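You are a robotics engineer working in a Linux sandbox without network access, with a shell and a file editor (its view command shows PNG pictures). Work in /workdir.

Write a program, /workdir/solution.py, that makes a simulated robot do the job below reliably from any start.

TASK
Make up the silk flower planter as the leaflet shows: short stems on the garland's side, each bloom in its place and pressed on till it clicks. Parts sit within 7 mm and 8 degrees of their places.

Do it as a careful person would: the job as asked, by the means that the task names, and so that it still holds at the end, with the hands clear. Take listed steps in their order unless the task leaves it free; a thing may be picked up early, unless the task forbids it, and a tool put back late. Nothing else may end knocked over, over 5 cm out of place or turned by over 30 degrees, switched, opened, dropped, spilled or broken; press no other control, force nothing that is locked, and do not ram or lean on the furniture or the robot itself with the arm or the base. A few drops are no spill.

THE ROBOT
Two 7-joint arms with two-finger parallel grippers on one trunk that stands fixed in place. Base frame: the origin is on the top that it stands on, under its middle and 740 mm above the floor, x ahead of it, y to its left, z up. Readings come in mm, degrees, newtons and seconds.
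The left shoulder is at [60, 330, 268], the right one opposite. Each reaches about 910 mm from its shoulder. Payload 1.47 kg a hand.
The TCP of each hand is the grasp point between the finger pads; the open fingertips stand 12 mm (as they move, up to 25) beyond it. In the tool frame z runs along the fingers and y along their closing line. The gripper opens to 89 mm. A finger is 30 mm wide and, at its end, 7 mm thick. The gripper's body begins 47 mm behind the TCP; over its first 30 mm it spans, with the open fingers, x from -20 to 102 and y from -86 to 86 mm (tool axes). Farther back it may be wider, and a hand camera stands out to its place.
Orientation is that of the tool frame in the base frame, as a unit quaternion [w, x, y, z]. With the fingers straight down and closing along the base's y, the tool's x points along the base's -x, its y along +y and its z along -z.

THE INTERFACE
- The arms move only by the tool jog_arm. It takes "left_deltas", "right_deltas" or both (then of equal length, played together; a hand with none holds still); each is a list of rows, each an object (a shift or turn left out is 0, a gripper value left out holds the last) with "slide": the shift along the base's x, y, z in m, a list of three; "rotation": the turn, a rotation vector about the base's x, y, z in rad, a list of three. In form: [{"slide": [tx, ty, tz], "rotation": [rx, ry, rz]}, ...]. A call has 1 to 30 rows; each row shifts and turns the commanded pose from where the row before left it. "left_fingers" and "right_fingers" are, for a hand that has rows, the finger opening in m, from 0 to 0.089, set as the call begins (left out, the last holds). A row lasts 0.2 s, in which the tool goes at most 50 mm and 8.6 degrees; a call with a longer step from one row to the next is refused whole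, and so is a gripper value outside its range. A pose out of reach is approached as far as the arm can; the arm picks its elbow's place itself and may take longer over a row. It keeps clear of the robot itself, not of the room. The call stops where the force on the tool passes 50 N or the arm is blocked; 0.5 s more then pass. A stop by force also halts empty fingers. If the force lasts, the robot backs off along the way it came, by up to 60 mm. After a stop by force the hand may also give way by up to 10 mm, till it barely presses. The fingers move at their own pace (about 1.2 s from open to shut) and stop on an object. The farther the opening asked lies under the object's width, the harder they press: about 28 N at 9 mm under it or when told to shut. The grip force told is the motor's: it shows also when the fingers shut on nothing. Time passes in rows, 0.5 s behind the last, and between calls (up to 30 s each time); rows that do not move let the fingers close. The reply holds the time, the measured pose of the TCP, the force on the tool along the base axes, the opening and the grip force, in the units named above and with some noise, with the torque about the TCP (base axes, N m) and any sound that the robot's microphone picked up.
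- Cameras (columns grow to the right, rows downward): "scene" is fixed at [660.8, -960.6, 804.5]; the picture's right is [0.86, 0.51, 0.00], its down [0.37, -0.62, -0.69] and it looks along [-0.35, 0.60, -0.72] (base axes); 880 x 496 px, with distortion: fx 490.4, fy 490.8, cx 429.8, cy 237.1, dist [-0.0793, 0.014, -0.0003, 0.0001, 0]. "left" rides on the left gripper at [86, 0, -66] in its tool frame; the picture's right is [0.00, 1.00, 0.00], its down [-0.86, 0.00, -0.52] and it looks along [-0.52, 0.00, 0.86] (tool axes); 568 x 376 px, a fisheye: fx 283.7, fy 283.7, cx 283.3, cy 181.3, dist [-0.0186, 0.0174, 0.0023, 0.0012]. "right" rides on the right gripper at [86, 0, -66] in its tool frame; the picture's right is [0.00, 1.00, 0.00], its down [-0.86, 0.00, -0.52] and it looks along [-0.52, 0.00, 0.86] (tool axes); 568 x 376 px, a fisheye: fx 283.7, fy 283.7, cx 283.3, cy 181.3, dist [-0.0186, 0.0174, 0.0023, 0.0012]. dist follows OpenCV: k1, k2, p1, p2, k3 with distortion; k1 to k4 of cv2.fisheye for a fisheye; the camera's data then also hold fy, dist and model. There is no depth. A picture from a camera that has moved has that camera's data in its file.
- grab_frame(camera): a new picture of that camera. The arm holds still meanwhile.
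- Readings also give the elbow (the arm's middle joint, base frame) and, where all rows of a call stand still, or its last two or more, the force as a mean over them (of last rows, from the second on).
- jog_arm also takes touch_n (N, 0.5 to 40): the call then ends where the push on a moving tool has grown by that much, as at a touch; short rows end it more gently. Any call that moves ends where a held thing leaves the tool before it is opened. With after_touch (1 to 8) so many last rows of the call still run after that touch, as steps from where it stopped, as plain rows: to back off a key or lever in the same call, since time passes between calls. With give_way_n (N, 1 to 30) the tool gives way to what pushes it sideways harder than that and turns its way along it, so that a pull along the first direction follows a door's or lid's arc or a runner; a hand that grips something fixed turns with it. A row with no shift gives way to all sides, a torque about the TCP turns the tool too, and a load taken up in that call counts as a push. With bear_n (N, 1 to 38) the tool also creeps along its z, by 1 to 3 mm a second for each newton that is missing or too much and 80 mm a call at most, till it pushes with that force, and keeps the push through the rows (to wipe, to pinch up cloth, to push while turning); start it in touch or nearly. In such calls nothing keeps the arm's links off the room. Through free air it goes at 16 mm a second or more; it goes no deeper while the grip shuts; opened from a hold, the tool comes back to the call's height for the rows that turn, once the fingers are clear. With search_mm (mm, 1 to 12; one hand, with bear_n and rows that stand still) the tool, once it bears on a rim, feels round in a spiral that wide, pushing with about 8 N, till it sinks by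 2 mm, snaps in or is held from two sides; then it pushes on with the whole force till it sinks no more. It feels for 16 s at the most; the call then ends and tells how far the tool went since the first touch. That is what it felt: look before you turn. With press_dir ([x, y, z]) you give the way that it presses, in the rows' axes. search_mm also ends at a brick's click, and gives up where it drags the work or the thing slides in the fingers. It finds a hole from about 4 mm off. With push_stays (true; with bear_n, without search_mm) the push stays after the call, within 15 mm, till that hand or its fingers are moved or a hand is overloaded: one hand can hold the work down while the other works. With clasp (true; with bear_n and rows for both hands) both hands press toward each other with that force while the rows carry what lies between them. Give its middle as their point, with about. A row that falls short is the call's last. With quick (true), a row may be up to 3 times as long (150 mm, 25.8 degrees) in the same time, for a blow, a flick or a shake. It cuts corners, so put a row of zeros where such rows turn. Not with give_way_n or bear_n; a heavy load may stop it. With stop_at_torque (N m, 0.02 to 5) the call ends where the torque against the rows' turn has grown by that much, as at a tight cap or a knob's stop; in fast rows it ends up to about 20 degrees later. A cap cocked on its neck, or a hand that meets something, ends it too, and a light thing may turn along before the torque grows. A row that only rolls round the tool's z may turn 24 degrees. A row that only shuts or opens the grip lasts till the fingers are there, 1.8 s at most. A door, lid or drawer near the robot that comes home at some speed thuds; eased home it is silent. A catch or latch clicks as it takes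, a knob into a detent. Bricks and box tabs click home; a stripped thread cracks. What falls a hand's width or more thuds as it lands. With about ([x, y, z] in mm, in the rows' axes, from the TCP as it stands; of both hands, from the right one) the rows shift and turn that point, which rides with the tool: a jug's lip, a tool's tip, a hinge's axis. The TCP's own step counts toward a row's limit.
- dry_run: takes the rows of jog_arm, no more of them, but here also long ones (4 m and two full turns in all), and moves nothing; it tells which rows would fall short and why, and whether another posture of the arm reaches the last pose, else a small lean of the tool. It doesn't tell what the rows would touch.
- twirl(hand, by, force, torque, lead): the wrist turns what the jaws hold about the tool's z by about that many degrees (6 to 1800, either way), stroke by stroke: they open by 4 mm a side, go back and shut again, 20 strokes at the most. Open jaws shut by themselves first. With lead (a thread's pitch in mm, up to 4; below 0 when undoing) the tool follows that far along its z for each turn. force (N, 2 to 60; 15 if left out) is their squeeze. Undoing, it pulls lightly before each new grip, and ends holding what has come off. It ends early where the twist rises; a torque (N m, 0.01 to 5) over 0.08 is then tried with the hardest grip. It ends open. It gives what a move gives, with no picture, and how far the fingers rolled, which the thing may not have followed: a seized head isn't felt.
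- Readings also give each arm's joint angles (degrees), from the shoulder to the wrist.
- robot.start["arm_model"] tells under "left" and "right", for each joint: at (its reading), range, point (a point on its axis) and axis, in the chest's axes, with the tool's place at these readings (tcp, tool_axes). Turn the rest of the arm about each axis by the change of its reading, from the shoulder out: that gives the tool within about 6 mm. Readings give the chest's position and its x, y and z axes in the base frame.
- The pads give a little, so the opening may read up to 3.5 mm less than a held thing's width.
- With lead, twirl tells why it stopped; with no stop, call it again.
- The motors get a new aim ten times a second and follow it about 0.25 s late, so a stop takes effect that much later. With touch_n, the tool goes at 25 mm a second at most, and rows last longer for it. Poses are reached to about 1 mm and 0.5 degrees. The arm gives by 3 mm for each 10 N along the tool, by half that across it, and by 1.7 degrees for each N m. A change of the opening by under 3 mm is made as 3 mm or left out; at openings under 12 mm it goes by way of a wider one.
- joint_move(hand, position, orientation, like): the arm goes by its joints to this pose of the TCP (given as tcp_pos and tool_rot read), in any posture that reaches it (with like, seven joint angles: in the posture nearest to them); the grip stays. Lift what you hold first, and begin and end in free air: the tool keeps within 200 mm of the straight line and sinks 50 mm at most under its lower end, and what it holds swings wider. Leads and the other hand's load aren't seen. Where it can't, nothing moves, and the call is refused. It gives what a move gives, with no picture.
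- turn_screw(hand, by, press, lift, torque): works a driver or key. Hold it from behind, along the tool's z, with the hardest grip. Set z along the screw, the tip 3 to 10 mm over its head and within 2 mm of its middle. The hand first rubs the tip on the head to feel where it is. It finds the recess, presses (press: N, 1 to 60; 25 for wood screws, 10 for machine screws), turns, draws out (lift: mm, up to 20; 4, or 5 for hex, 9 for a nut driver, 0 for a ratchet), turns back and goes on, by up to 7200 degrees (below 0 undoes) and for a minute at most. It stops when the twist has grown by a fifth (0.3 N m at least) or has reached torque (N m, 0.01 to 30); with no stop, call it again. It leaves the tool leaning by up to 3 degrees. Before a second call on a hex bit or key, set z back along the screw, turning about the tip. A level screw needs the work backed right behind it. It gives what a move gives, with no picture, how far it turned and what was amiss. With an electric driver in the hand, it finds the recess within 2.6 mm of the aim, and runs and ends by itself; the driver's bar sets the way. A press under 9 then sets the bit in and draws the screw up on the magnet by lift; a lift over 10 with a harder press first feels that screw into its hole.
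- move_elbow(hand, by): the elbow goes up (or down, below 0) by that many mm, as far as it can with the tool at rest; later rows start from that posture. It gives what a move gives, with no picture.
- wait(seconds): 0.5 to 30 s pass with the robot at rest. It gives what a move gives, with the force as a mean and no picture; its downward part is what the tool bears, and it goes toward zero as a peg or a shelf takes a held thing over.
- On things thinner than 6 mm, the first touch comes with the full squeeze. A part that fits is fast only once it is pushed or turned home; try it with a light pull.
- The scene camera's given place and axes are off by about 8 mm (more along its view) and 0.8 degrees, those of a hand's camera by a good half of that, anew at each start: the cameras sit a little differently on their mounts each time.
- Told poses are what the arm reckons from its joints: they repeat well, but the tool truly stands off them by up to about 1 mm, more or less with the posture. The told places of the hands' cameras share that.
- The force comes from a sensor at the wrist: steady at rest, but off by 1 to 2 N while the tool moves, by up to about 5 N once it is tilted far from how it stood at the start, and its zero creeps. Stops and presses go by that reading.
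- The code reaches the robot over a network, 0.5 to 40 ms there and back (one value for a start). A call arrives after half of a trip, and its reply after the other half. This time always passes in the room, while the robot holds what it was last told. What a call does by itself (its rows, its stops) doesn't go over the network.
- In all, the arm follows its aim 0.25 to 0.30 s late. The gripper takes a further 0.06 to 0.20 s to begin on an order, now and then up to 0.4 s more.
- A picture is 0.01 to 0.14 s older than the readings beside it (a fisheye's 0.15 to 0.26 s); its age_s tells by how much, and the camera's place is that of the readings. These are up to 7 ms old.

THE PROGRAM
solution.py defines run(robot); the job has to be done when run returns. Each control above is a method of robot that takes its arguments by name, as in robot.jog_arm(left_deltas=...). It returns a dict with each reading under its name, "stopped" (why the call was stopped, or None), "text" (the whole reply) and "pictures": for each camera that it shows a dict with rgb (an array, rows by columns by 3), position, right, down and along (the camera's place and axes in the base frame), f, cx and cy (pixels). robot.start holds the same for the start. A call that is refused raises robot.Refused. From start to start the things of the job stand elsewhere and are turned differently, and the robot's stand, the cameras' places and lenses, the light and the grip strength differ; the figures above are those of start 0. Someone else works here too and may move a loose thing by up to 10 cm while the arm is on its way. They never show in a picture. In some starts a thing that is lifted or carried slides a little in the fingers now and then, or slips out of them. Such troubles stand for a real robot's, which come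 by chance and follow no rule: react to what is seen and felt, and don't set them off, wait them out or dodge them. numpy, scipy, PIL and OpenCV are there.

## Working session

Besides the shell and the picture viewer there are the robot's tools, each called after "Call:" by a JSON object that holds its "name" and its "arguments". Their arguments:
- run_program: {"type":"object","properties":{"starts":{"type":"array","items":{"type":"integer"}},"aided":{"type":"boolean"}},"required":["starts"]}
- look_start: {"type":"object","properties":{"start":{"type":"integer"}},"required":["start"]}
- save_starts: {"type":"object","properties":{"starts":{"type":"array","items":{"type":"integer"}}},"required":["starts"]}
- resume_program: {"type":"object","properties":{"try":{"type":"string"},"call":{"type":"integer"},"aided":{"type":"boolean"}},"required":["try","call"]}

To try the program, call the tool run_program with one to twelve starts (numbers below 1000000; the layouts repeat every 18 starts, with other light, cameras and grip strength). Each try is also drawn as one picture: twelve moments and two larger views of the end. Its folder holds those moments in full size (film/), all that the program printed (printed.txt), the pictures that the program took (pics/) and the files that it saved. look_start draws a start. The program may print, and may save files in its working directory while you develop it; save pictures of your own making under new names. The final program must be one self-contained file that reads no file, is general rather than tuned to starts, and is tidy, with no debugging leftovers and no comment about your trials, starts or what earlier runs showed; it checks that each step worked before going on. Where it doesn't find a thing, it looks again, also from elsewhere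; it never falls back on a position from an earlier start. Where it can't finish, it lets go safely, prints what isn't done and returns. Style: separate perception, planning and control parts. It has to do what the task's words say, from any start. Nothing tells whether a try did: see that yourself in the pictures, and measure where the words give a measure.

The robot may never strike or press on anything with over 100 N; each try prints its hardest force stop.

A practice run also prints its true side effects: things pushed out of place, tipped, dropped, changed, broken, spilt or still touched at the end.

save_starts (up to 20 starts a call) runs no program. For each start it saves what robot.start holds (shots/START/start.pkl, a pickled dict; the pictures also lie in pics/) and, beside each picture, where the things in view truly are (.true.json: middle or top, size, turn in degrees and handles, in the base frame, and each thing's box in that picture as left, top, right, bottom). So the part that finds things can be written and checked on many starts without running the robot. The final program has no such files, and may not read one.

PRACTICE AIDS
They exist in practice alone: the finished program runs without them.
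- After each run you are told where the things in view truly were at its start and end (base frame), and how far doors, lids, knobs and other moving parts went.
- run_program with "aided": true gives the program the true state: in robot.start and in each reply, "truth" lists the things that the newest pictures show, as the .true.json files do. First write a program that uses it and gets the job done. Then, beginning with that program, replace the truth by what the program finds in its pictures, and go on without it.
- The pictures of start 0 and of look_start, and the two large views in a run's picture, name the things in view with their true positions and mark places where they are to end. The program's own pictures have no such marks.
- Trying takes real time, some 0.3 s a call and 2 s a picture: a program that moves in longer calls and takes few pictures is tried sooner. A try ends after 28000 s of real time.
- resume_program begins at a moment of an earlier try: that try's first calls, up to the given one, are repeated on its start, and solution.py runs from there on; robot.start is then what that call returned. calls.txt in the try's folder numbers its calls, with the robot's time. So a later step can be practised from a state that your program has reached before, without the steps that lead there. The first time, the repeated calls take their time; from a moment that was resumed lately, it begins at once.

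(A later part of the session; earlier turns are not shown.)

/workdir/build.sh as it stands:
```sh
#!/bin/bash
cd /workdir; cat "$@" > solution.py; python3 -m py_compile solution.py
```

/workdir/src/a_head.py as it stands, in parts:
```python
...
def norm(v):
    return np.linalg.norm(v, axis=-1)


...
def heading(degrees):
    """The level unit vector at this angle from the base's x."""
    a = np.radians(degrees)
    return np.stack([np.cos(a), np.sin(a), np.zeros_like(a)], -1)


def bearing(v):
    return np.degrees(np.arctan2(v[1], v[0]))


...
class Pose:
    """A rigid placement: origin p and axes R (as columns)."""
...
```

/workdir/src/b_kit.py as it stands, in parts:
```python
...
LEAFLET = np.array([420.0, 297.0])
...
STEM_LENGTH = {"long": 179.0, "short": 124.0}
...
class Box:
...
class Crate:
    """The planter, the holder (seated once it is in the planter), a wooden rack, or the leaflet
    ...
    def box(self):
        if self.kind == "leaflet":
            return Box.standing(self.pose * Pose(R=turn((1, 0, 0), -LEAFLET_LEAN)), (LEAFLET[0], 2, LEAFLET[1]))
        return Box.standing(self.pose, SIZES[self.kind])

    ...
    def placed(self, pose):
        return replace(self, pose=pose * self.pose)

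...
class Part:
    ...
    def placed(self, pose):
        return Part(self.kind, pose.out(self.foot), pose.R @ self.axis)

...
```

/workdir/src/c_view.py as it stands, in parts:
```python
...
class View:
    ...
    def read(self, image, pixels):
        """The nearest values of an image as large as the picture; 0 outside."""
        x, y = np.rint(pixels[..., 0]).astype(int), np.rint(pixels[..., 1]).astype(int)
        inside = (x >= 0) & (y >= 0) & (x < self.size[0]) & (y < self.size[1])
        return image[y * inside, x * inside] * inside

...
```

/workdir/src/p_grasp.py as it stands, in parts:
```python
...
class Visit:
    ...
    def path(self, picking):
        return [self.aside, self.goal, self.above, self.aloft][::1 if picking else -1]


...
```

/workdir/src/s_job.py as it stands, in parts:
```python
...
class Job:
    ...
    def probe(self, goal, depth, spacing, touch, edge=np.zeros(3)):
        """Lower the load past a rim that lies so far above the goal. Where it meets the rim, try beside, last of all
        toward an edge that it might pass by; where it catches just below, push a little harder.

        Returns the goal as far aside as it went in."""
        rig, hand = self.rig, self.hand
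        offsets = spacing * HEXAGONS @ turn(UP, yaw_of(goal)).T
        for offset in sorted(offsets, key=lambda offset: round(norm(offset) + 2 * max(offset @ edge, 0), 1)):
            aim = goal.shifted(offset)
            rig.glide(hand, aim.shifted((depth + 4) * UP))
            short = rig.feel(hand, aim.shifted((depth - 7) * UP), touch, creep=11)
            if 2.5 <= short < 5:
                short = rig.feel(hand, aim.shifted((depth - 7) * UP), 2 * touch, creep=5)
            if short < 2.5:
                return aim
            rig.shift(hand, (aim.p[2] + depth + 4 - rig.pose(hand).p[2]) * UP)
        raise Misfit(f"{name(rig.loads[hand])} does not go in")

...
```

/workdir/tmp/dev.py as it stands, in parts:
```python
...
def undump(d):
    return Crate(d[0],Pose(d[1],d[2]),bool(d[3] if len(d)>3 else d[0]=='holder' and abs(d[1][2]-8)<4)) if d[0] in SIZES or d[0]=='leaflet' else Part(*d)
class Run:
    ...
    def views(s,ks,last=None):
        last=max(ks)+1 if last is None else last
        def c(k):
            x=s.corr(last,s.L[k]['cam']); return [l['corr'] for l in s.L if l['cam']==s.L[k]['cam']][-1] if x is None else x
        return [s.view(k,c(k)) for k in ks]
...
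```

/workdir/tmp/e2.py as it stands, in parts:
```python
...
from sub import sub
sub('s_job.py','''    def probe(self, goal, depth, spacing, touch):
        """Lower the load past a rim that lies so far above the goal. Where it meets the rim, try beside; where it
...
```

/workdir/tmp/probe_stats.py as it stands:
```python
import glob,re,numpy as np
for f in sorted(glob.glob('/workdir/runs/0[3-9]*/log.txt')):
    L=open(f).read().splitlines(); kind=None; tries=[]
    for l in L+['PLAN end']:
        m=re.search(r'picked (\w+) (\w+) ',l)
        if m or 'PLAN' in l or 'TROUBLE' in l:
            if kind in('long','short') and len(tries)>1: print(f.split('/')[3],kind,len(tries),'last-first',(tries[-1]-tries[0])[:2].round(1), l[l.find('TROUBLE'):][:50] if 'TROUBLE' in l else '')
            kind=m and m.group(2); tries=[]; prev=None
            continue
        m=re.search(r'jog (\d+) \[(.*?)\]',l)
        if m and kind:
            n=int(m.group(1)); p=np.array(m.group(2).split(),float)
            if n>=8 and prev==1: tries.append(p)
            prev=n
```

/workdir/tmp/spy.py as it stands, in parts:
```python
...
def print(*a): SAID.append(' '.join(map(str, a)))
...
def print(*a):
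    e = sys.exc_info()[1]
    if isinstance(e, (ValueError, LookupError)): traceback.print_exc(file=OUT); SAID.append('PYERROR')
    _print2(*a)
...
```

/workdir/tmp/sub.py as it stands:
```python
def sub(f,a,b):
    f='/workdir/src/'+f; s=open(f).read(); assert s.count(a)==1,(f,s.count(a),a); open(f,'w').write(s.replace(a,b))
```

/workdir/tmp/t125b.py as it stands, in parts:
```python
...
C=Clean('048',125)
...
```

Call:
{"name": "run_program", "arguments": {"starts": [138,151,154,63], "aided": true}}

```text
start 138: the program ran to its end; ended at 996 s after 653 calls; force stops 0; side effects: none; picture: runs/059_start138/film.png
truly, at the start (base frame, mm): garland planter middle [343.0, 252.0, 26.0], turned -138.0 degrees; stem holder middle [425.0, 188.0, 31.0], turned -136.0 degrees; short stem middle [419.0, 555.0, 12.0], turned 134.0 degrees; long stem middle [597.0, 453.0, 94.0], turned -135.0 degrees; short stem middle [681.0, 527.0, 12.0], turned -15.0 degrees; long stem middle [617.0, 337.0, 8.0], turned -40.0 degrees; short stem middle [344.0, 410.0, 12.0], turned -171.0 degrees; long stem middle [649.0, 329.0, 13.0], turned 50.0 degrees; silk bloom middle [342.0, 18.0, 20.0], turned 142.0 degrees; silk bloom middle [209.0, 245.0, 20.0], turned -130.0 degrees; silk bloom middle [292.0, 61.0, 20.0], turned 131.0 degrees; silk bloom middle [249.0, -40.0, 20.0], turned 56.0 degrees; silk bloom middle [78.0, 124.0, 20.0], turned -2.0 degrees; silk bloom middle [121.0, 201.0, 20.0], turned 90.0 degrees; stem block middle [534.0, 435.0, 18.0], turned -135.0 degrees; planter leaflet middle [673.0, 108.0, 133.0], turned -146.0 degrees
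truly, at the end (base frame, mm): garland planter middle [344.0, 252.0, 26.0], turned -138.0 degrees; stem holder middle [342.0, 252.0, 39.0], turned -138.0 degrees; short stem middle [410.0, 330.0, 87.0], turned -105.0 degrees; long stem middle [400.0, 278.0, 115.0], turned -86.0 degrees; short stem middle [347.0, 273.0, 87.0], turned -91.0 degrees; long stem middle [275.0, 175.0, 115.0], turned 75.0 degrees; short stem middle [280.0, 221.0, 87.0], turned -163.0 degrees; long stem middle [335.0, 229.0, 115.0], turned 150.0 degrees; silk bloom middle [412.0, 336.0, 160.0], turned -83.0 degrees; silk bloom middle [400.0, 282.0, 215.0], turned 151.0 degrees; silk bloom middle [347.0, 278.0, 160.0], turned -120.0 degrees; silk bloom middle [341.0, 226.0, 215.0], turned 108.0 degrees; silk bloom middle [284.0, 222.0, 160.0], turned 146.0 degrees; silk bloom middle [274.0, 171.0, 215.0], turned 119.0 degrees
The planter is made up.

start 151: the program ran to its end; ended at 1122 s after 734 calls; force stops 0; side effects: none; picture: runs/059_start151/film.png
truly, at the start (base frame, mm): garland planter middle [339.0, 269.0, 26.0], turned -135.0 degrees; stem holder middle [381.0, 45.0, 31.0], turned -132.0 degrees; short stem middle [393.0, 519.0, 12.0], turned -85.0 degrees; long stem middle [466.0, 232.0, 11.0], turned 43.0 degrees; short stem middle [676.0, 281.0, 12.0], turned -69.0 degrees; long stem middle [404.0, 197.0, 11.0], turned 51.0 degrees; short stem middle [293.0, 370.0, 12.0], turned -146.0 degrees; long stem middle [472.0, 569.0, 11.0], turned 59.0 degrees; silk bloom middle [80.0, 158.0, 20.0], turned 125.0 degrees; silk bloom middle [211.0, 128.0, 30.0], turned -156.0 degrees; silk bloom middle [45.0, 86.0, 20.0], turned -74.0 degrees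; silk bloom middle [164.0, 223.0, 20.0], turned -49.0 degrees; silk bloom middle [247.0, 287.0, 20.0], turned 76.0 degrees; silk bloom middle [148.0, -79.0, 20.0], turned -141.0 degrees; planter leaflet middle [634.0, 45.0, 133.0], turned -141.0 degrees; stem block middle [534.0, 435.0, 18.0], turned -135.0 degrees
truly, at the end (base frame, mm): garland planter middle [340.0, 268.0, 26.0], turned -135.0 degrees; stem holder middle [340.0, 270.0, 39.0], turned -135.0 degrees; short stem middle [345.0, 292.0, 87.0], turned -82.0 degrees; long stem middle [333.0, 242.0, 115.0], turned -150.0 degrees; short stem middle [400.0, 352.0, 87.0], turned -132.0 degrees; long stem middle [274.0, 182.0, 115.0], turned -155.0 degrees; short stem middle [287.0, 240.0, 87.0], turned 42.0 degrees; long stem middle [391.0, 303.0, 115.0], turned -179.0 degrees; silk bloom middle [284.0, 237.0, 160.0], turned -115.0 degrees; silk bloom middle [281.0, 183.0, 215.0], turned -121.0 degrees; silk bloom middle [344.0, 297.0, 160.0], turned 55.0 degrees; silk bloom middle [336.0, 244.0, 215.0], turned 49.0 degrees; silk bloom middle [403.0, 356.0, 160.0], turned 99.0 degrees; silk bloom middle [396.0, 303.0, 215.0], turned -89.0 degrees
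Trouble: the load has slipped out of the left hand. | The planter is made up.

start 154: the program ran to its end; ended at 1012 s after 685 calls; force stops 0; side effects: none; picture: runs/059_start154/film.png
truly, at the start (base frame, mm): garland planter middle [339.0, 269.0, 26.0], turned -135.0 degrees; stem holder middle [417.0, 191.0, 31.0], turned -135.0 degrees; short stem middle [316.0, 448.0, 12.0], turned 91.0 degrees; long stem middle [597.0, 453.0, 94.0], turned -135.0 degrees; short stem middle [705.0, 389.0, 9.0], turned -16.0 degrees; long stem middle [539.0, 329.0, 8.0], turned -84.0 degrees; short stem middle [481.0, 593.0, 12.0], turned -94.0 degrees; long stem middle [441.0, 108.0, 11.0], turned 19.0 degrees; silk bloom middle [184.0, 59.0, 30.0], turned -7.0 degrees; silk bloom middle [330.0, 35.0, 20.0], turned -175.0 degrees; silk bloom middle [88.0, 163.0, 20.0], turned 173.0 degrees; silk bloom middle [262.0, 334.0, 20.0], turned -32.0 degrees; silk bloom middle [239.0, -16.0, 20.0], turned 128.0 degrees; silk bloom middle [97.0, 1.0, 30.0], turned 150.0 degrees; stem block middle [534.0, 435.0, 18.0], turned -135.0 degrees; planter leaflet middle [643.0, 68.0, 133.0], turned -134.0 degrees
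truly, at the end (base frame, mm): garland planter middle [341.0, 269.0, 26.0], turned -135.0 degrees; stem holder middle [341.0, 270.0, 39.0], turned -135.0 degrees; short stem middle [403.0, 351.0, 87.0], turned -99.0 degrees; long stem middle [337.0, 249.0, 115.0], turned 95.0 degrees; short stem middle [281.0, 235.0, 87.0], turned -146.0 degrees; long stem middle [275.0, 185.0, 115.0], turned 154.0 degrees; short stem middle [346.0, 292.0, 87.0], turned -82.0 degrees; long stem middle [392.0, 305.0, 115.0], turned 163.0 degrees; silk bloom middle [404.0, 356.0, 160.0], turned 143.0 degrees; silk bloom middle [396.0, 303.0, 215.0], turned 167.0 degrees; silk bloom middle [345.0, 296.0, 160.0], turned -22.0 degrees; silk bloom middle [338.0, 244.0, 215.0], turned -47.0 degrees; silk bloom middle [285.0, 238.0, 160.0], turned -150.0 degrees; silk bloom middle [281.0, 182.0, 215.0], turned 166.0 degrees
Trouble: the load has slipped out of the left hand. | The planter is made up.

start 63: the program ran to its end; ended at 1279 s after 811 calls; force stops 0; side effects: none; picture: runs/059_start63/film.png
truly, at the start (base frame, mm): garland planter middle [278.0, -348.0, 26.0], turned 68.0 degrees; stem holder middle [475.0, -244.0, 31.0], turned -43.0 degrees; short stem middle [115.0, -69.0, 66.0], turned -43.0 degrees; long stem middle [133.0, 89.0, 11.0], turned 4.0 degrees; short stem middle [141.0, -208.0, 12.0], turned -65.0 degrees; long stem middle [298.0, 39.0, 8.0], turned -117.0 degrees; short stem middle [205.0, -154.0, 66.0], turned -43.0 degrees; long stem middle [342.0, 20.0, 11.0], turned -144.0 degrees; silk bloom middle [636.0, -368.0, 20.0], turned 147.0 degrees; silk bloom middle [393.0, -444.0, 20.0], turned -118.0 degrees;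 silk bloom middle [513.0, -463.0, 30.0], turned -88.0 degrees; silk bloom middle [509.0, -594.0, 20.0], turned 7.0 degrees; silk bloom middle [697.0, -493.0, 20.0], turned -160.0 degrees; silk bloom middle [670.0, -584.0, 20.0], turned -106.0 degrees; planter leaflet middle [622.0, -35.0, 133.0], turned -49.0 degrees; bloom board middle [582.0, -502.0, 12.0], turned -50.0 degrees
truly, at the end (base frame, mm): garland planter middle [279.0, -348.0, 26.0], turned 68.0 degrees; stem holder middle [278.0, -348.0, 39.0], turned -112.0 degrees; short stem middle [314.0, -300.0, 87.0], turned -107.0 degrees; long stem middle [299.0, -242.0, 115.0], turned 139.0 degrees; short stem middle [249.0, -451.0, 87.0], turned 169.0 degrees; long stem middle [238.0, -403.0, 115.0], turned -144.0 degrees; short stem middle [284.0, -378.0, 87.0], turned -113.0 degrees; long stem middle [268.0, -327.0, 115.0], turned -132.0 degrees; silk bloom middle [254.0, -451.0, 160.0], turned 143.0 degrees; silk bloom middle [302.0, -245.0, 215.0], turned -59.0 degrees; silk bloom middle [288.0, -374.0, 160.0], turned -95.0 degrees; silk bloom middle [271.0, -323.0, 215.0], turned -8.0 degrees; silk bloom middle [316.0, -296.0, 160.0], turned 96.0 degrees; silk bloom middle [244.0, -399.0, 215.0], turned 126.0 degrees
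Trouble: the fingers closed to 46 mm on the holder. | Trouble: the load has slipped out of the right hand. | Trouble: the load has slipped out of the right hand. | The planter is made up.
```

```bash
cd /workdir; python3 tmp/probe_stats.py >/dev/null; sed -i 's#runs/0\[3-9\]\*#runs/059*#' tmp/probe_stats.py; python3 tmp/probe_stats.py; cat > tmp/t_twist.py <<'EOF'
import sys
exec(open('/workdir/tmp/dev.py').read())
np.set_printoptions(precision=1)
for name in sys.argv[1:]:
    R=Run(name); print(name)
    for k,l in enumerate(R.L):
        if l['load'] and l['load'][0] in STEM_LENGTH and l['tag']=='bring' and l['truth']:
            load=undump(l['load']); st=l['state']; h=l['cam']
            tool=Pose(st[h+'_tcp_pos'],Rotation.from_quat(np.roll(st[h+'_tool_rot'],-1)).as_matrix())
            w=load.placed(tool); ts=[t for t in l['truth'] if t['name'].endswith('stem')]
            t=min(ts,key=lambda t:norm(w.middle-t['centre']))
            if norm(w.middle-t['centre'])>30: continue
            fwd=heading(bearing(tool.R[:,1])-90)
            print('  ',l['n'],h,load.kind,'slant %.0f'%np.degrees(np.arctan2(-load.axis[0],-load.axis[2])),'believed lean %.1f'%w.lean,'true tilt',t['tilt'],'yaw',t['yaw'],'size',t.get('size'),'mid err fwd/side/up',np.array([(t['centre']-w.middle)@fwd,(t['centre']-w.middle)@tool.R[:,1],(t['centre']-w.middle)[2]]))
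EOF
python3 tmp/t_twist.py 059_start138 059_start151 059_start154 059_start63; python3 - <<'EOF'
import pickle
D=pickle.load(open('/workdir/runs/059_start138/data.pkl','rb'))
l=[l for l in D['log'] if l['tag']=='bring' and l['load'][0]=='short'][0]
print([t for t in l['truth'] if 'short' in t['name']])
EOF
```

```text
059_start151 long 12 last-first [ 2.7 -1.7] 
059_start151 short 2 last-first [2.6 1.8] 
059_start138
   144 left long slant 47 believed lean 0.2 true tilt 2 yaw -87.0 size [34.0, 38.0, 179.0] mid err fwd/side/up [-0.5  4.4 -4. ]
   183 left long slant 65 believed lean 0.2 true tilt 1 yaw 151.0 size [34.0, 38.0, 179.0] mid err fwd/side/up [1.5 3.8 0.2]
   225 left long slant 45 believed lean 0.1 true tilt 1 yaw 75.0 size [34.0, 38.0, 179.0] mid err fwd/side/up [ 0.9 -3.4  0.4]
   265 left short slant 46 believed lean 0.4 true tilt 1 yaw -103.0 size [34.0, 38.0, 124.0] mid err fwd/side/up [3.2 0.3 0.9]
   306 left short slant 56 believed lean 0.2 true tilt 1 yaw -81.0 size [34.0, 38.0, 124.0] mid err fwd/side/up [ 4.4 -0.   0. ]
   337 left short slant 90 believed lean 77.7 true tilt 78 yaw 125.0 size [34.0, 38.0, 124.0] mid err fwd/side/up [ 0.6 -1.2 -4. ]
   369 left short slant 46 believed lean 0.3 true tilt 1 yaw -142.0 size [34.0, 38.0, 124.0] mid err fwd/side/up [ 1.9 -3.8  0.6]
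059_start151
   142 left long slant 45 believed lean 0.1 true tilt 0 yaw -180.0 size [34.0, 38.0, 179.0] mid err fwd/side/up [ 5.1  0.7 -0.3]
   235 left long slant 45 believed lean 0.1 true tilt 1 yaw -151.0 size [34.0, 38.0, 179.0] mid err fwd/side/up [ 2.3  3.7 -0.2]
   309 left long slant 44 believed lean 0.3 true tilt 0 yaw -155.0 size [34.0, 38.0, 179.0] mid err fwd/side/up [2.9 3.5 0.8]
   348 left short slant 55 believed lean 0.3 true tilt 0 yaw -105.0 size [34.0, 38.0, 124.0] mid err fwd/side/up [ 4.8 -0.2 -0.3]
   386 left short slant 46 believed lean 0.1 true tilt 1 yaw -72.0 size [34.0, 38.0, 124.0] mid err fwd/side/up [ 3.5 -0.3  0.6]
   434 right short slant 56 believed lean 1.3 true tilt 1 yaw 30.0 size [34.0, 38.0, 124.0] mid err fwd/side/up [1.9 0.6 1.6]
059_start154
   141 left long slant 45 believed lean 0.1 true tilt 0 yaw 163.0 size [34.0, 38.0, 179.0] mid err fwd/side/up [ 3.7 -1.2  0.7]
   182 left long slant 47 believed lean 0.2 true tilt 2 yaw 95.0 size [34.0, 38.0, 179.0] mid err fwd/side/up [ 2.9 -3.6 -1.2]
   224 left long slant 55 believed lean 0.1 true tilt 2 yaw 155.0 size [34.0, 38.0, 179.0] mid err fwd/side/up [3.8 3.4 0.5]
   264 left short slant 46 believed lean 0.3 true tilt 2 yaw -88.0 size [34.0, 38.0, 124.0] mid err fwd/side/up [3.7 0.3 0.6]
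   302 left short slant 45 believed lean 0.3 true tilt 1 yaw -75.0 size [34.0, 38.0, 124.0] mid err fwd/side/up [3.9 0.3 0.1]
   399 left short slant 56 believed lean 0.2 true tilt 2 yaw -142.0 size [34.0, 38.0, 124.0] mid err fwd/side/up [ 0.9 -4.2 -0.4]
059_start63
   322 right long slant 45 believed lean 0.4 true tilt 1 yaw 138.0 size [34.0, 38.0, 179.0] mid err fwd/side/up [ 3.3 -3.7 -0.4]
   362 right long slant 45 believed lean 0.3 true tilt 1 yaw -129.0 size [34.0, 38.0, 179.0] mid err fwd/side/up [2.7 3.3 0.5]
   402 right long slant 45 believed lean 0.0 true tilt 0 yaw -143.0 size [34.0, 38.0, 179.0] mid err fwd/side/up [1.7 4.3 0. ]
   442 right short slant 45 believed lean 0.3 true tilt 0 yaw -108.0 size [34.0, 38.0, 124.0] mid err fwd/side/up [1.7 4.8 0.2]
   483 right short slant 45 believed lean 0.0 true tilt 0 yaw -113.0 size [34.0, 38.0, 124.0] mid err fwd/side/up [1.2 4.5 0.5]
   517 left short slant -90 believed lean 77.8 true tilt 77 yaw -135.0 size [34.0, 38.0, 124.0] mid err fwd/side/up [-1.9 -0.6 -6.6]
   551 right short slant 45 believed lean 0.1 true tilt 0 yaw -179.0 size [34.0, 38.0, 124.0] mid err fwd/side/up [1.8 4.6 0.2]
[{'name': 'short stem', 'centre': [409.0, 331.0, 147.0], 'size': [34.0, 38.0, 124.0], 'yaw': -103.0, 'tilt': 1, 'foot_top_z': [84.0, 209.0]}, {'name': 'short stem', 'centre': [681.0, 527.0, 12.0], 'size': [34.0, 38.0, 124.0], 'yaw': -15.0, 'tilt': 78, 'foot_top_z': [-18.0, 42.0]}, {'name': 'short stem', 'centre': [344.0, 410.0, 12.0], 'size': [34.0, 38.0, 124.0], 'yaw': -171.0, 'tilt': 78, 'foot_top_z': [-18.0, 42.0]}]
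```

```bash
cd /workdir && sed -n '/\[ *2[0-9][0-9] /p' runs/059_start151/log.txt | cut -c1-190 | sed -n 1,75p
```

```text
[206  340s c 71] stock 10 views; unseen [] | holder[339,268,39] leaflet[617,66,132] planter[340,269,26] block[534,435,18] board[166,67,5] long[480,215,9] short[676,281,16] short[295,370,17] 
[206  340s c 78] PLAN left long [480.4 215.5   9.1] -> [335.2 242.2 114.5] mount True cost 30+38+8 open 26
[213  370s c 78] restudy long moved [-0.7  0.4  0.5] err mid [ 2.7 -3.2 -1.4] foot [-119.2   20.6   -1.3] tip [124.5 -26.9  -1.5] lean 86.1/86
[219  386s c 85]    jog 9 [487.9 221.7  30.7] F [-0.7 -0.2  0.2] w 26.0 0.0  
[220  388s c 85]    jog 1 [488.3 221.7  31.3] F [-0.6 -0.1  0.3] w 6.0 26.8  
[222  393s c 85] picked left long [479.7 215.8   9.6] -> [335.2 242.2 114.5] mount True cost 30+35+7 open 26 w 6.0
[230  401s c 85] load dfoot [ 0.5 -0.5 -0.6] dang 0.6 | err mid [1.2 3.6 1.1] foot [ 43.1 -56.7   1.4] tip [-40.7  64.    0.7] lean 40.4/40
[230  401s c 85] holder err [-0.3 -0.5 -0.1] yaw -0.09 tilt 0.0/0
[235  408s c 86] load dfoot [ 0.7  0.2 -2.3] dang 1.3 | err mid [3.9 2.2 1.3] foot [4.1 0.2 1.3] tip [3.8 4.2 1.2] lean 1.3/1
[236  410s c 86]    jog 1 [353.8 231.3 173.3] F [-0.5 -0.2  0. ] w 6.0 27.0  
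[237  411s c 86]    jog 9 [354.  231.4 170.4] F [-0.7 -0.2 -0.1] w 6.0 27.5 stopped in row 6 (left hand): the force on the tool changed by as much 
[238  412s c 86]    jog 1 [354.  231.5 173.5] F [-0.7 -0.3  0. ] w 6.0 27.0  
[239  413s c 86]    jog 1 [350.3 233.5 174. ] F [-0.3 -0.1  0. ] w 6.0 26.0  
[240  414s c 86]    jog 9 [350.6 233.2 170.8] F [-0.7 -0.3  0.8] w 6.0 26.8 stopped in row 5 (left hand): the force on the tool changed by as much 
[241  415s c 86]    jog 1 [350.6 233.3 173.8] F [-0.8 -0.5 -0.1] w 6.0 26.8  
[242  416s c 86]    jog 1 [350.4 229.7 173.5] F [-0.6 -0.2  0.1] w 6.0 27.3  
[243  417s c 86]    jog 9 [350.7 229.8 171. ] F [-0.8 -0.5  0.7] w 6.0 27.6 stopped in row 5 (left hand): the force on the tool changed by as much 
[244  418s c 86]    jog 1 [350.5 229.9 173.1] F [-0.8 -0.5 -0.2] w 6.0 26.7  
[245  419s c 86]    jog 1 [352.7 234.7 174.2] F [-0.6 -0.3  0.1] w 6.0 27.2  
[246  420s c 86]    jog 9 [353.4 235.  170.7] F [-0.5 -0.5  0.7] w 6.0 26.7 stopped in row 5 (left hand): the force on the tool changed by as much 
[247  421s c 86]    jog 1 [353.1 234.9 174. ] F [-0.4 -0.5 -0.2] w 6.0 27.0  
[248  422s c 86]    jog 1 [356.5 233.6 173.7] F [-1.   0.   0.1] w 6.0 27.3  
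[249  423s c 86]    jog 9 [357.  233.4 170.9] F [-0.7 -0.2  0.9] w 6.0 26.8 stopped in row 5 (left hand): the force on the tool changed by as much 
[250  424s c 86]    jog 1 [356.5 233.5 173.7] F [-0.5 -0.5  0.5] w 6.0 26.9  
[251  425s c 86]    jog 1 [347.4 232.1 173.2] F [-0.2 -0.5  0.4] w 6.0 27.0  
[252  427s c 86]    jog 9 [347.7 231.4 170.8] F [-0.6 -0.5  1. ] w 6.0 26.9 stopped in row 6 (left hand): the force on the tool changed by as much 
[253  428s c 86]    jog 1 [347.4 231.8 173.5] F [-0.7 -0.5  0.1] w 6.0 26.7  
[254  428s c 86]    jog 1 [350.7 236.2 174.1] F [-0.8 -0.4  0.2] w 6.0 27.0  
[255  430s c 86]    jog 9 [351.  236.4 171. ] F [-0.7 -0.2  1. ] w 6.0 27.4 stopped in row 5 (left hand): the force on the tool changed by as much 
[256  430s c 86]    jog 1 [350.9 236.5 172.9] F [-0.3 -0.6  0.1] w 6.0 27.3  
[257  431s c 86]    jog 1 [356.6 237.  174.3] F [-0.8 -0.6  0.6] w 6.0 27.2  
[258  433s c 86]    jog 9 [356.8 237.2 170.8] F [-0.9 -0.5  1.4] w 6.0 27.8 stopped in row 5 (left hand): the force on the tool changed by as much 
[259  434s c 86]    jog 1 [356.5 237.2 173. ] F [-0.9 -0.2  0.4] w 6.0 27.4  
[260  434s c 86]    jog 1 [347.5 235.3 173.8] F [-0.5 -0.5  0.1] w 6.0 26.7  
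[261  436s c 86]    jog 9 [347.7 235.  170.9] F [-0.7 -0.2  0.7] w 6.0 27.2 stopped in row 5 (left hand): the force on the tool changed by as much 
[262  437s c 86]    jog 1 [347.8 235.  173.4] F [-0.9 -0.1  0.7] w 6.0 27.6  
[263  438s c 86]    jog 1 [353.5 227.8 174.1] F [-0.5 -0.4  0.1] w 6.0 27.1  
[264  439s c 86]    jog 9 [354.  227.4 170.5] F [-0.6 -0.4  0.5] w 6.0 26.7 stopped in row 5 (left hand): the force on the tool changed by as much 
[265  440s c 86]    jog 1 [353.  227.7 173.6] F [-0.5 -0.1  0.3] w 6.0 27.2  
[266  441s c 86]    jog 1 [350.1 226.5 173.7] F [-0.5 -0.4  0. ] w 6.0 27.0  
[267  442s c 86]    jog 9 [350.7 226.4 170.7] F [-0.7 -0.2  0.8] w 6.0 27.1 stopped in row 5 (left hand): the force on the tool changed by as much 
[268  443s c 86]    jog 1 [350.5 226.7 174.5] F [-0.9 -0.2  0.4] w 6.0 27.3  
[269  444s c 86]    jog 1 [356.8 229.5 173.1] F [-0.5 -0.4  0.6] w 6.0 26.9  
[270  446s c 86]    jog 9 [356.7 229.7 162.6] F [-0.6 -0.6  0.3] w 6.0 27.0  
[271  449s c 86]    jog 8 [356.7 229.8 125.8] F [-0.5  0.1  3.6] w 6.0 27.1  
[279  459s c 86] stem stands 3 err mid [ 3.3  2.3 -0.5] foot [ 0.7  2.6 -0.5] tip [ 6.   2.1 -0.5] lean 1.0/1
[279  459s c 93] PLAN left long [407.8 190.4   9.4] -> [275.6 183.  114.4] mount True cost 36+16+5 open 26
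[287  476s c 94] restudy long moved [-0.7  0.   0.8] err mid [ 3.  -2.5 -0.8] foot [-120.4   -9.4   -0.4] tip [126.5   4.3  -1.3] lean 86.3/86
[293  488s c 97]    jog 9 [409.4 187.8  32.8] F [-0.7 -0.2  0.5] w 26.0 0.1  
[294  489s c 97]    jog 1 [409.4 187.8  32.8] F [-0.4 -0.1  0.3] w 6.0 26.9  
[296  494s c 97] picked left long [407.  190.5  10.2] -> [275.6 183.  114.4] mount True cost 25+16+5 open 26 w 6.0
```

```bash
cd /workdir && cat > tmp/e3.py <<'EOF'
import sys; sys.path.insert(0,'/workdir/tmp')
from sub import sub
sub('s_job.py','''Where it meets the rim, try beside, last of all
        toward an edge that it might pass by; where it catches just below, push a little harder.''','''Where it meets the rim, try beside, last of all
        far toward an edge that it might pass by; where it catches just below, push a little harder.''')
sub('s_job.py','''key=lambda offset: round(norm(offset) + 2 * max(offset @ edge, 0), 1)):''','''key=lambda offset: offset @ edge > 1.1 * spacing):''')
EOF
python3 tmp/e3.py; cp src/b_kit.py tmp/b_kit_keep.py; cat > tmp/t125c.py <<'EOF'
src=open('/workdir/tmp/t125b.py').read()
head,rest=src.split('\n',1)
exec(head)
_old=Crate.solids
def solids(self):
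    if self.kind!='leaflet': return _old(self)
    x=LEAFLET[0]/2+4
    face=Box(self.box.pose,-self.box.half-4,self.box.half+[4,12,4])
    steps=[Box(self.pose,(-x,0.5*h,0),(x,200-0.2*(h-60),h)) for h in (60,120,180,240)]
    return [face,*steps,Box(self.pose,(-x,0,0),(x,200,10))]
Crate.solids=solids
exec(rest.split("W=C.views(896")[0])
EOF
timeout 550 python3 tmp/t125c.py
```

```text
[-1146.1   -257.51] [287.12 584.4 ]
[] 11 [('purple', array([ 551.36, -202.31,   11.86]), 180)]
  -> None 0
wall 51.477056163851785 in leaflet frame [182.12 249.34  11.86] 203.77520575648208
all -141 [0, 0, 0, 0] [0, 0, 0, 0] [None, None]
all 116 [0, 0, 0, 0] [0, 0, 0, 0] [None, None]
all -146 [0, 0, 0, 0] [0, 0, 0, 0] [None, None]
all 165 [0, 0, 0, 0] [0, 0, 0, 0] [None, None]
all 145 [0, 0, 0, 0] [0, 0, 0, 0] [None, None]
all -165 [0, 0, 0, 0] [0, 0, 0, 0] [None, None]
no leaflet -141 [0, 11, 0, 15] [0, 11, 0, 15] [35, 12]
no leaflet 116 [0, 17, 0, 17] [0, 17, 0, 17] [29, 17]
no leaflet -146 [0, 11, 0, 15] [0, 11, 0, 15] [34, 12]
no leaflet 165 [0, 0, 0, 0] [0, 0, 0, 0] [None, None]
no leaflet 145 [0, 2, 0, 6] [0, 0, 0, 0] [None, None]
no leaflet -165 [11, 0, 0, 0] [0, 0, 0, 0] [None, None]
no wall -141 [0, 18, 0, 20] [0, 18, 0, 20] [None, 9]
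no wall 116 [0, 21, 0, 21] [0, 21, 0, 21] [None, 13]
no wall -146 [0, 19, 0, 20] [0, 19, 0, 20] [None, 8]
no wall 165 [4, 3, 0, 5] [4, 3, 0, 5] [None, 35]
no wall 145 [0, 19, 0, 20] [0, 19, 0, 20] [None, 8]
no wall -165 [17, 15, 0, 17] [17, 15, 0, 17] [None, 7]
```

```bash
cd /workdir && cat src/k_kin.py src/l_body.py src/n_route.py src/o_look.py
```

```text
# ======================================================================================
# Planning
# ======================================================================================

class Kinematics:
    """One arm's joints. All methods work on many postures at once (rows of seven degrees)."""

    def __init__(self, model, chest):
        self.low, self.high = np.array(model["range"], float).T
        frame = Pose(chest)
        self.points, self.axes = [], []
        for point, axis, at in zip(model["point"], model["axis"], model["at"]):
            self.points.append(frame.out(point))
            self.axes.append(frame.R @ unit(axis))
            frame = frame * Pose().turned(turn(axis, -at), np.array(point))
        self.points, self.axes = np.array(self.points), np.array(self.axes)
        tool_axes = Rotation.from_matrix(np.array(model["tool_axes"]).T).as_matrix()
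        self.tool = frame * Pose(model["tcp"], tool_axes)
        self.shoulder = self.points[0]
        self._cross = np.array([np.cross(np.eye(3), a) for a in self.axes])

    def links(self, q):
        """Turn and shift of the foot and the seven links from the posture with all joints at 0."""
        q = np.radians(np.atleast_2d(q))
        R = np.empty((len(q), 8, 3, 3))
        t = np.zeros((len(q), 8, 3))
        R[:, 0] = np.eye(3)
        sin, versine = np.sin(q)[..., None, None], 1 - np.cos(q)[..., None, None]
        joint = np.eye(3) + sin * self._cross + versine * (self._cross @ self._cross)
        for i in range(7):
            R[:, i + 1] = R[:, i] @ joint[:, i]
            t[:, i + 1] = t[:, i] + (R[:, i] - R[:, i + 1]) @ self.points[i]
        return R, t

    def tool_poses(self, R, t):
        return t[:, 7] + R[:, 7] @ self.tool.p, R[:, 7] @ self.tool.R

    def pose(self, q):
        p, R = self.tool_poses(*self.links(q))
        return Pose(p[0], R[0])

    def solve(self, p, R, seeds, steps=30, centring=0.0):
        """Postures near the seeds that put the tool at places p with axes R, and which of them do."""
        q = np.array(seeds, float)
        lever = 250.0
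        middle, half = (self.low + self.high) / 2, (self.high - self.low) / 2
        for step in range(steps + 1):
            link_R, link_t = self.links(q)
            tool_p, tool_R = self.tool_poses(link_R, link_t)
            spin = Rotation.from_matrix(R @ tool_R.transpose(0, 2, 1)).as_rotvec()
            error = np.concatenate([(p - tool_p) / lever, spin], 1)
            size = norm(error)
            if step == steps or (not centring and size.max() < 2e-4):
                break
            axes = np.einsum("nkij,kj->nki", link_R[:, :7], self.axes)
            points = np.einsum("nkij,kj->nki", link_R[:, :7], self.points) + link_t[:, :7]
            Jt = np.concatenate([np.cross(axes, tool_p[:, None] - points) / lever, axes], 2)
            J = Jt.transpose(0, 2, 1)
            pull = -centring * ((q - middle) / half) ** 3 * (step < steps - 6)
            damping = (1e-5 + 0.05 * np.minimum(size, 1) ** 2)[:, None, None] * np.eye(6)
            wanted = error[..., None] - J @ pull[..., None]
            move = (Jt @ np.linalg.solve(J @ Jt + damping, wanted))[..., 0] + pull
            move *= np.minimum(1, 0.6 / np.maximum(np.abs(move).max(1, keepdims=True), 1e-9))
            q = np.clip(q + np.degrees(move), self.low, self.high)
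        return q, size < 2e-3


def mirrored(spheres, signs):
    return np.vstack([spheres, spheres * [*signs, 1]])


# The right arm's foot and first six links, from the shoulder, with all joints at 0. The left is its mirror image.
LINK_SPHERES = [
    beads((0, 0, -250, 52), (0, 0, -130, 50)),
    beads((0, 0, -90, 50), (0, 0, 0, 52)),
    beads((0, 82, 0, 54), (0, 78, 85, 48), (0, 0, 110, 50), (0, 0, 170, 47)),
    beads((0, 0, 205, 47), (52, 0, 293, 52)),
    beads((52, -82, 293, 52), (-20, -75, 355, 46), (-25, 0, 385, 46), (-25, 0, 440, 44)),
    beads((-25, 0, 470, 43), (-25, -50, 530, 38), (-25, -58, 635, 42)),
    beads((-25, 12, 635, 44), (-101, 0, 630, 44), (-101, 0, 700, 41)),
]
BACK_OF_HAND = np.vstack([
    beads((0, 0, -175, 40), (0, 0, -150, 39)),
    mirrored(beads((0, 16, -125, 37), (2, 22, -95, 31), (4, 28, -70, 26)), (1, -1, 1)),
    beads((4, -40, -59, 13), (4, 40, -59, 13), spacing=1.6),
    mirrored(beads((-10, -40, -56, 11), (-10, 40, -56, 11), spacing=1.3) - [4, 0, 0, 0], (-1, 1, 1)) + [4, 0, 0, 0],
    mirrored(beads((-45, 7, -110, 17), (-45, 7, -92, 17), spacing=1.2), (1, -1, 1)),
    beads((42, 0, -118, 9), (76, 0, -94, 9), spacing=1.6),
    [(91, 0, -81, 20), (0, -44, -166, 12), (0, 44, -166, 12)],
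])
FINGER_HALF_WIDTH = 15.5


def fingertip(opening):
    """How far the fingertips stand beyond the TCP."""
    return np.sqrt(55.0 ** 2 - (opening / 2 - 9) ** 2) - 30


def hand_spheres(opening):
    """The gripper at this opening as spheres in the tool frame."""
    y, tip = opening / 2, fingertip(opening)
    pad = [(x, y + 3.3, tip - z, 3.5) for x in np.linspace(-12.3, 12.3, 5) for z in np.linspace(3.3, 36, 6)]
    crank = np.interp(opening, (0, 44, 89), (44, 62, 78)), np.interp(opening, (0, 8, 44, 89), (-43, -45, -51, -70))
    finger = np.vstack([
        pad,
        [(x, y + thick, tip - 0.3, 0.3)
         for x in (0.3 - FINGER_HALF_WIDTH, FINGER_HALF_WIDTH - 0.3) for thick in (0.3, 6.2)],
        beads((0, y + 6, tip - 15, 8), (0, y + 6, tip - 36, 8), spacing=1.3),
        mirrored(beads((7, y + 11, tip - 45, 8), (7, 20, -75, 8), spacing=2.0)[:3], (-1, 1, 1)),
        beads((0, y + 19, tip - 53, 8), (0, *crank, 8), (0, 46, crank[1] - 14, 8), spacing=9),
        [(0, (y + 19 + crank[0]) / 2, (tip - 53 + crank[1]) / 2, 8)],
    ])
    return np.vstack([BACK_OF_HAND, mirrored(finger, (1, -1, 1))])


JOINT_WEIGHT = np.array([1.0, 1.0, 0.8, 0.8, 0.55, 0.55, 0.3])
TRAVEL_GAP = 22.0


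def effort(a, b):
    return norm((a - b) * JOINT_WEIGHT)


def strain(q):
    """How far postures are from an easy one: elbow up, joints well inside their ranges and out of line."""
    q = np.atleast_2d(q)
    return (0.5 * np.abs(q[:, 2]) + 0.25 * np.abs(q[:, 4]) + np.maximum(np.abs(q[:, 1]) - 65, 0)
            + 1.5 * np.maximum(np.abs(q[:, [0, 2, 4, 6]]) - 145, 0).sum(1)
            + 2.0 * np.maximum(55 - q[:, 3], 0) + 1.5 * np.maximum(np.abs(q[:, 5] - 90) - 60, 0))


def seed_postures(arm, p, count):
    """Rough postures from which to solve for each of the places p; count for each."""
    p = np.repeat(p, count, 0)
    way = np.degrees(np.arctan2(*(p - arm.shoulder)[:, [1, 0]].T)) * arm.axes[0][2]
    seeds = RANDOM.normal([0, 0, 0, 110, 0, 70, 0], [30, 25, 35, 20, 60, 45, 100], (len(p), 7))
    seeds[:, 0] += way
    return np.clip(seeds, arm.low + 10, arm.high - 10)


def postures(space, poses, count=10, near=None):
    """Free postures for the poses, as (index of the pose, joints, slack)."""
    p, R = np.array([pose.p for pose in poses]), np.array([pose.R for pose in poses])
    seeds = seed_postures(space.arm, p, count)
    if near is not None:
        seeds[::count] = near
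    index = np.repeat(np.arange(len(poses)), count)
    q, solved = space.arm.solve(p[index], R[index], seeds, steps=24, centring=0.25)
    index, q = index[solved], q[solved]
    slack = space.arm_slack(q) if len(q) else np.zeros(0)
    return index[slack > 0], q[slack > 0], slack[slack > 0]


def follow(space, q, poses):
    """The postures that straight moves through the poses lead to from q, or None where they are not free."""
    here, path = space.arm.pose(q), [q]
    for pose in poses:
        distance, angle = here.gap(pose)
        for share in np.linspace(0, 1, int(max(distance / 30, angle / 10)) + 2)[1:]:
            step = here.toward(pose, share)
            q, solved = space.arm.solve(step.p, step.R, path[-1][None], steps=8)
            if not solved[0] or np.abs(q[0] - path[-1]).max() > 28:
                return None
            path.append(q[0])
        here = pose
    path = np.array(path)
    return path if space.arm_slack(path).min() > min(-4, space.arm_slack(path[:1])[0] - 2) else None


def route(space, start, goal):
    """Postures to pass, each in a straight line of the joints, from start to goal; None if none is found."""
    space, ends = space.including(start), np.array([start, goal])
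    lack = np.maximum(1.0 - space.slack(ends, TRAVEL_GAP), 0)
    if lack[1] > TRAVEL_GAP + 6:
        return None

    def free(a, b):
        """The share of the way from a to b that is free. Near the ends, the gaps may be as small as there."""
        q = np.linspace(a, b, int(effort(a, b) / 1.2) + 2)
        pardon = np.max([lack[k] * np.clip(1.15 - effort(q, ends[k]) / 25, 0, 1) for k in (0, 1)], 0)
        for first in range(0, len(q), 24):
            hits = np.flatnonzero(space.slack(q[first:first + 24], TRAVEL_GAP) + pardon[first:first + 24] < 0)
            if len(hits):
                return max(first + hits[0] - 2, 0) / (len(q) - 1)
        return 1.0

    if free(start, goal) == 1:
        return [goal]
    trees = [[(start, None)], [(goal, None)]]
    for tree in trees:
        pose = space.arm.pose(tree[0][0])
        for rise in (60, 130, 220):
            q, solved = space.arm.solve(pose.p + rise * UP, pose.R, tree[-1][0][None])
            if solved[0] and free(tree[-1][0], q[0]) == 1:
                tree.append((q[0], tree[-1]))

    def grow(tree, target):
        parent = min(tree, key=lambda node: effort(node[0], target))
        share = free(parent[0], target)
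        if share == 1 or share * effort(parent[0], target) > 4:
            tree.append((parent[0] + share * (target - parent[0]), parent))
            return tree[-1], share == 1
        return None, False

    def trail(node):
        return [] if node is None else trail(node[1]) + [node[0]]

    for attempt in range(400):
        side = attempt % 2
        if attempt < 2:
            node = trees[side][-1]
        else:
            blend = start + RANDOM.random() * (goal - start)
            spread = min(20 + attempt / 3, 70) / JOINT_WEIGHT ** 0.7
            node, _ = grow(trees[side], np.clip(RANDOM.normal(blend, spread), space.low, space.high))
        if node is None:
            continue
        other, joined = grow(trees[1 - side], node[0])
        if joined:
            a, b = (node, other) if side == 0 else (other, node)
            return shortened(trail(a) + trail(b)[::-1][1:], free)[1:]
    return None


def shortened(path, free):
    for _ in range(2):
        kept = [path[0]]
        at = 0
        while at < len(path) - 1:
            at = next((k for k in range(len(path) - 1, at + 1, -1) if free(path[at], path[k]) == 1), at + 1)
            kept.append(path[at])
        for k in range(1, len(kept) - 1):
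            for share in (0.6, 0.3):
                nearer = kept[k] + share * ((kept[k - 1] + kept[k + 1]) / 2 - kept[k])
                if free(kept[k - 1], nearer) == 1 and free(nearer, kept[k + 1]) == 1:
                    kept[k] = nearer
                    break
        path = kept
    return path


HAND_EYE = Pose((86, 0, -66), axes_from((-0.517, 0, 0.856), (0, 1, 0)))


def looking(target, distance, slant, yaw, aim=(0.0, 0.0)):
    """The tool pose whose camera looks at the target toward this yaw, slanted from straight down.

    The target then shows so many degrees to the right of the picture's middle, and so many away from the fingers."""
    along = heading(yaw) * np.sin(np.radians(slant)) - UP * np.cos(np.radians(slant))
    sight = Pose(target - distance * along, axes_from(along, heading(yaw + 90)))
    return sight * Pose(R=turn((1, 0, 0), aim[1]) @ turn((0, 1, 0), aim[0])).inverse() * HAND_EYE.inverse()


def viewpoints(target, distance, slant, yaw, side, taken, room, line):
    """Tool poses for a close picture from one side (-1, 0 or 1) of a yaw, and what each costs.

    They keep away from lines of sight through bulky things in the room, and from the views already taken:
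    round the line, if the target runs along one."""
    poses, costs, across = [], [], np.eye(3) - np.outer(line, line)
    swings = (0, -15, 15, -35, 35, -60, 60, -100, 100, 180)
    for swing, steeper, farther in itertools.product(swings, (0, 14, -12, 30), (0, 45, 100)):
        pose = looking(target, distance + farther, slant - steeper, yaw + 32 * side + swing, (-12 * side, 9))
        eye = (pose * HAND_EYE).p
        apart = min((angle_between(*([eye, view.pose.p] - target) @ across) for view in taken), default=90)
        if slant - steeper >= 0 and apart > 14:
            poses.append(pose)
            costs.append(0.7 * abs(swing) + abs(steeper) + 0.35 * farther + 4 * max(28 - apart, 0))
    ways = unit([(pose * HAND_EYE).p - target for pose in poses])
    sights = target + ways[:, None] * np.arange(38, distance, 12)[:, None]
    bulky = [solid for solid in room
             if not isinstance(solid, Turned) or solid.outline[:, 1].max() > 10 and not isinstance(solid, Foliage)]
    return poses, costs + 7 * np.clip(12 - clearance(bulky, sights, 0.0).min(1), 0, 12)


def best_posture(space, here, poses, costs):
    """The easiest free posture for one of the poses, as (index, joints); None if there is none."""
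    gaps = space.tool_gap(np.array([pose.p for pose in poses]), np.array([pose.R for pose in poses]))
    free = [k for k in np.argsort(costs, kind="stable") if gaps[k] > TRAVEL_GAP]
    for first in range(0, len(free), 24):
        batch = np.array(free[first:first + 24])
        index, q, slack = postures(space, [poses[k] for k in batch], max(8, 96 // len(batch)), here)
        if len(q):
            best = np.argmin(costs[batch[index]] + strain(q) + 0.3 * effort(q, here) - np.minimum(slack, 15))
            return batch[index[best]], q[best]
    return None


def parking(space, here, work):
    """A posture close by in which the arm is drawn back from the work, a solid.

    The upper arm leans back by 45 degrees at most; beyond that the controller may swing the arm round."""
    roll = np.clip(here[6], -150, 150)
    q = RANDOM.uniform([here[0] - 130, -45, 0, 50, 0, 25, roll], [here[0] + 130, 10, 0, 130, 0, 100, roll], (400, 7))
    q = q[space.slack(q, TRAVEL_GAP) > 15]
    R, t = space.arm.links(q)
    p, tool_R = space.arm.tool_poses(R, t)
    centres = np.concatenate([space.arm.link_centres(R, t), carried(space.tool_spheres[::12], tool_R, p)], 1)
    intrusion = np.maximum(150 - work.distance(centres), 0).mean(1)
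    ranked = q[np.argsort(intrusion + 0.15 * effort(q, here) + 0.3 * strain(q))]
    if not len(ranked):
        raise Trouble(f"the {space.arm.hand} arm finds no place to wait")
    direct = (goal for goal in ranked[:60] if space.slack(np.linspace(here, goal, 40)[8:], TRAVEL_GAP).min() > 0)
    return next(direct, ranked[0])


def spots_to_survey(view, table, shoulders):
    """The spots within the arms' reach at which the fixed camera does not show bare table."""
    spots = table.points(35.0).reshape(-1, 3)
    reach = cdist(spots, level(shoulders)).min(1)
    from_wall = table.high[1] - table.frame.into(spots)[:, 1]
    spots = spots[(reach < 800) & (reach > 70) & (spots[:, 0] > -40) & (from_wall > 115)]
    bare = cv2.erode((view.classes == TABLE).astype(np.uint8), np.ones((21, 21)))
    return spots[view.read(bare, view.pixels(spots)) == 0]


class Coverage:
    """Which spots have been seen steeply from how many places, and where a camera would add most."""

    def __init__(self, spots, height):
        self.spots, self.eyes, self.counts, self.wanted = spots, [], np.zeros(len(spots)), 4
        corner = level(RANDOM.uniform(0, 130, 3))
        eyes = corner + np.unique(np.round(level(spots - corner) / 130), axis=0) * 130 + height * UP
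        self.poses = [looking(eye, 0, 18, yaw) for eye in eyes for yaw in range(0, 360, 45)]

    def _seen(self, view, eye):
        return view.read(~view.hidden, view.pixels(self.spots, eye)) & (angle_between(eye.p - self.spots, UP) < 50)

    def add(self, view):
        self.counts += self._seen(view, view.pose)
        self.eyes.append(view.pose.p)

    def viewpoints(self, sample):
        """The tool poses for pictures worth taking, and their costs; the sample is any picture of that hand."""
        lack = np.maximum(self.wanted - self.counts, 0)
        eyes = [pose * HAND_EYE for pose in self.poses]
        gains = np.array([(cdist([eye.p], self.eyes).min() > 120) * lack[self._seen(sample, eye)].sum()
                          for eye in eyes])
        useful = np.flatnonzero(gains > 18)
        return [self.poses[k] for k in useful], -200 * gains[useful] / max(gains.max(), 1)
```

```bash
cd /workdir && ./build.sh src/*.py && awk 'length>120' solution.py; python3 -m pyflakes solution.py 2>&1 | head; grep -n -i -E "open\(|pickle|truth|debug|TODO|trial|start [0-9]|print\(" solution.py; python3 - <<'EOF'
import ast,re,collections
s=open('/workdir/solution.py').read(); t=ast.parse(s)
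names=[n.name for n in ast.walk(t) if isinstance(n,(ast.FunctionDef,ast.ClassDef))]
names+=[x.id for n in ast.walk(t) if isinstance(n,ast.Assign) for tg in n.targets for x in ast.walk(tg) if isinstance(x,ast.Name) and x.id.isupper()]
print('unused:',[n for n in set(names) if len(re.findall(r'\b'+n+r'\b',s))<2 and not n.startswith('__')])
print('lines',s.count('\n'))
EOF
```

```text
python3.13: No module named pyflakes
2527:                print(f"Trouble: {trouble}.")
2580:            print(f"The hand stays where it is: {trouble}.")
2583:        print(f"Not done: {undone}." if undone else "The planter is made up.")
unused: []
lines 3036
```

```bash
cd /workdir && rm -rf src_bak14 && cp -r src src_bak14 && cat src/*.py | cmp - solution.py && md5sum solution.py
```

```text
1df4cf2d2dd6ed606140b423b0bc00a8  solution.py
```

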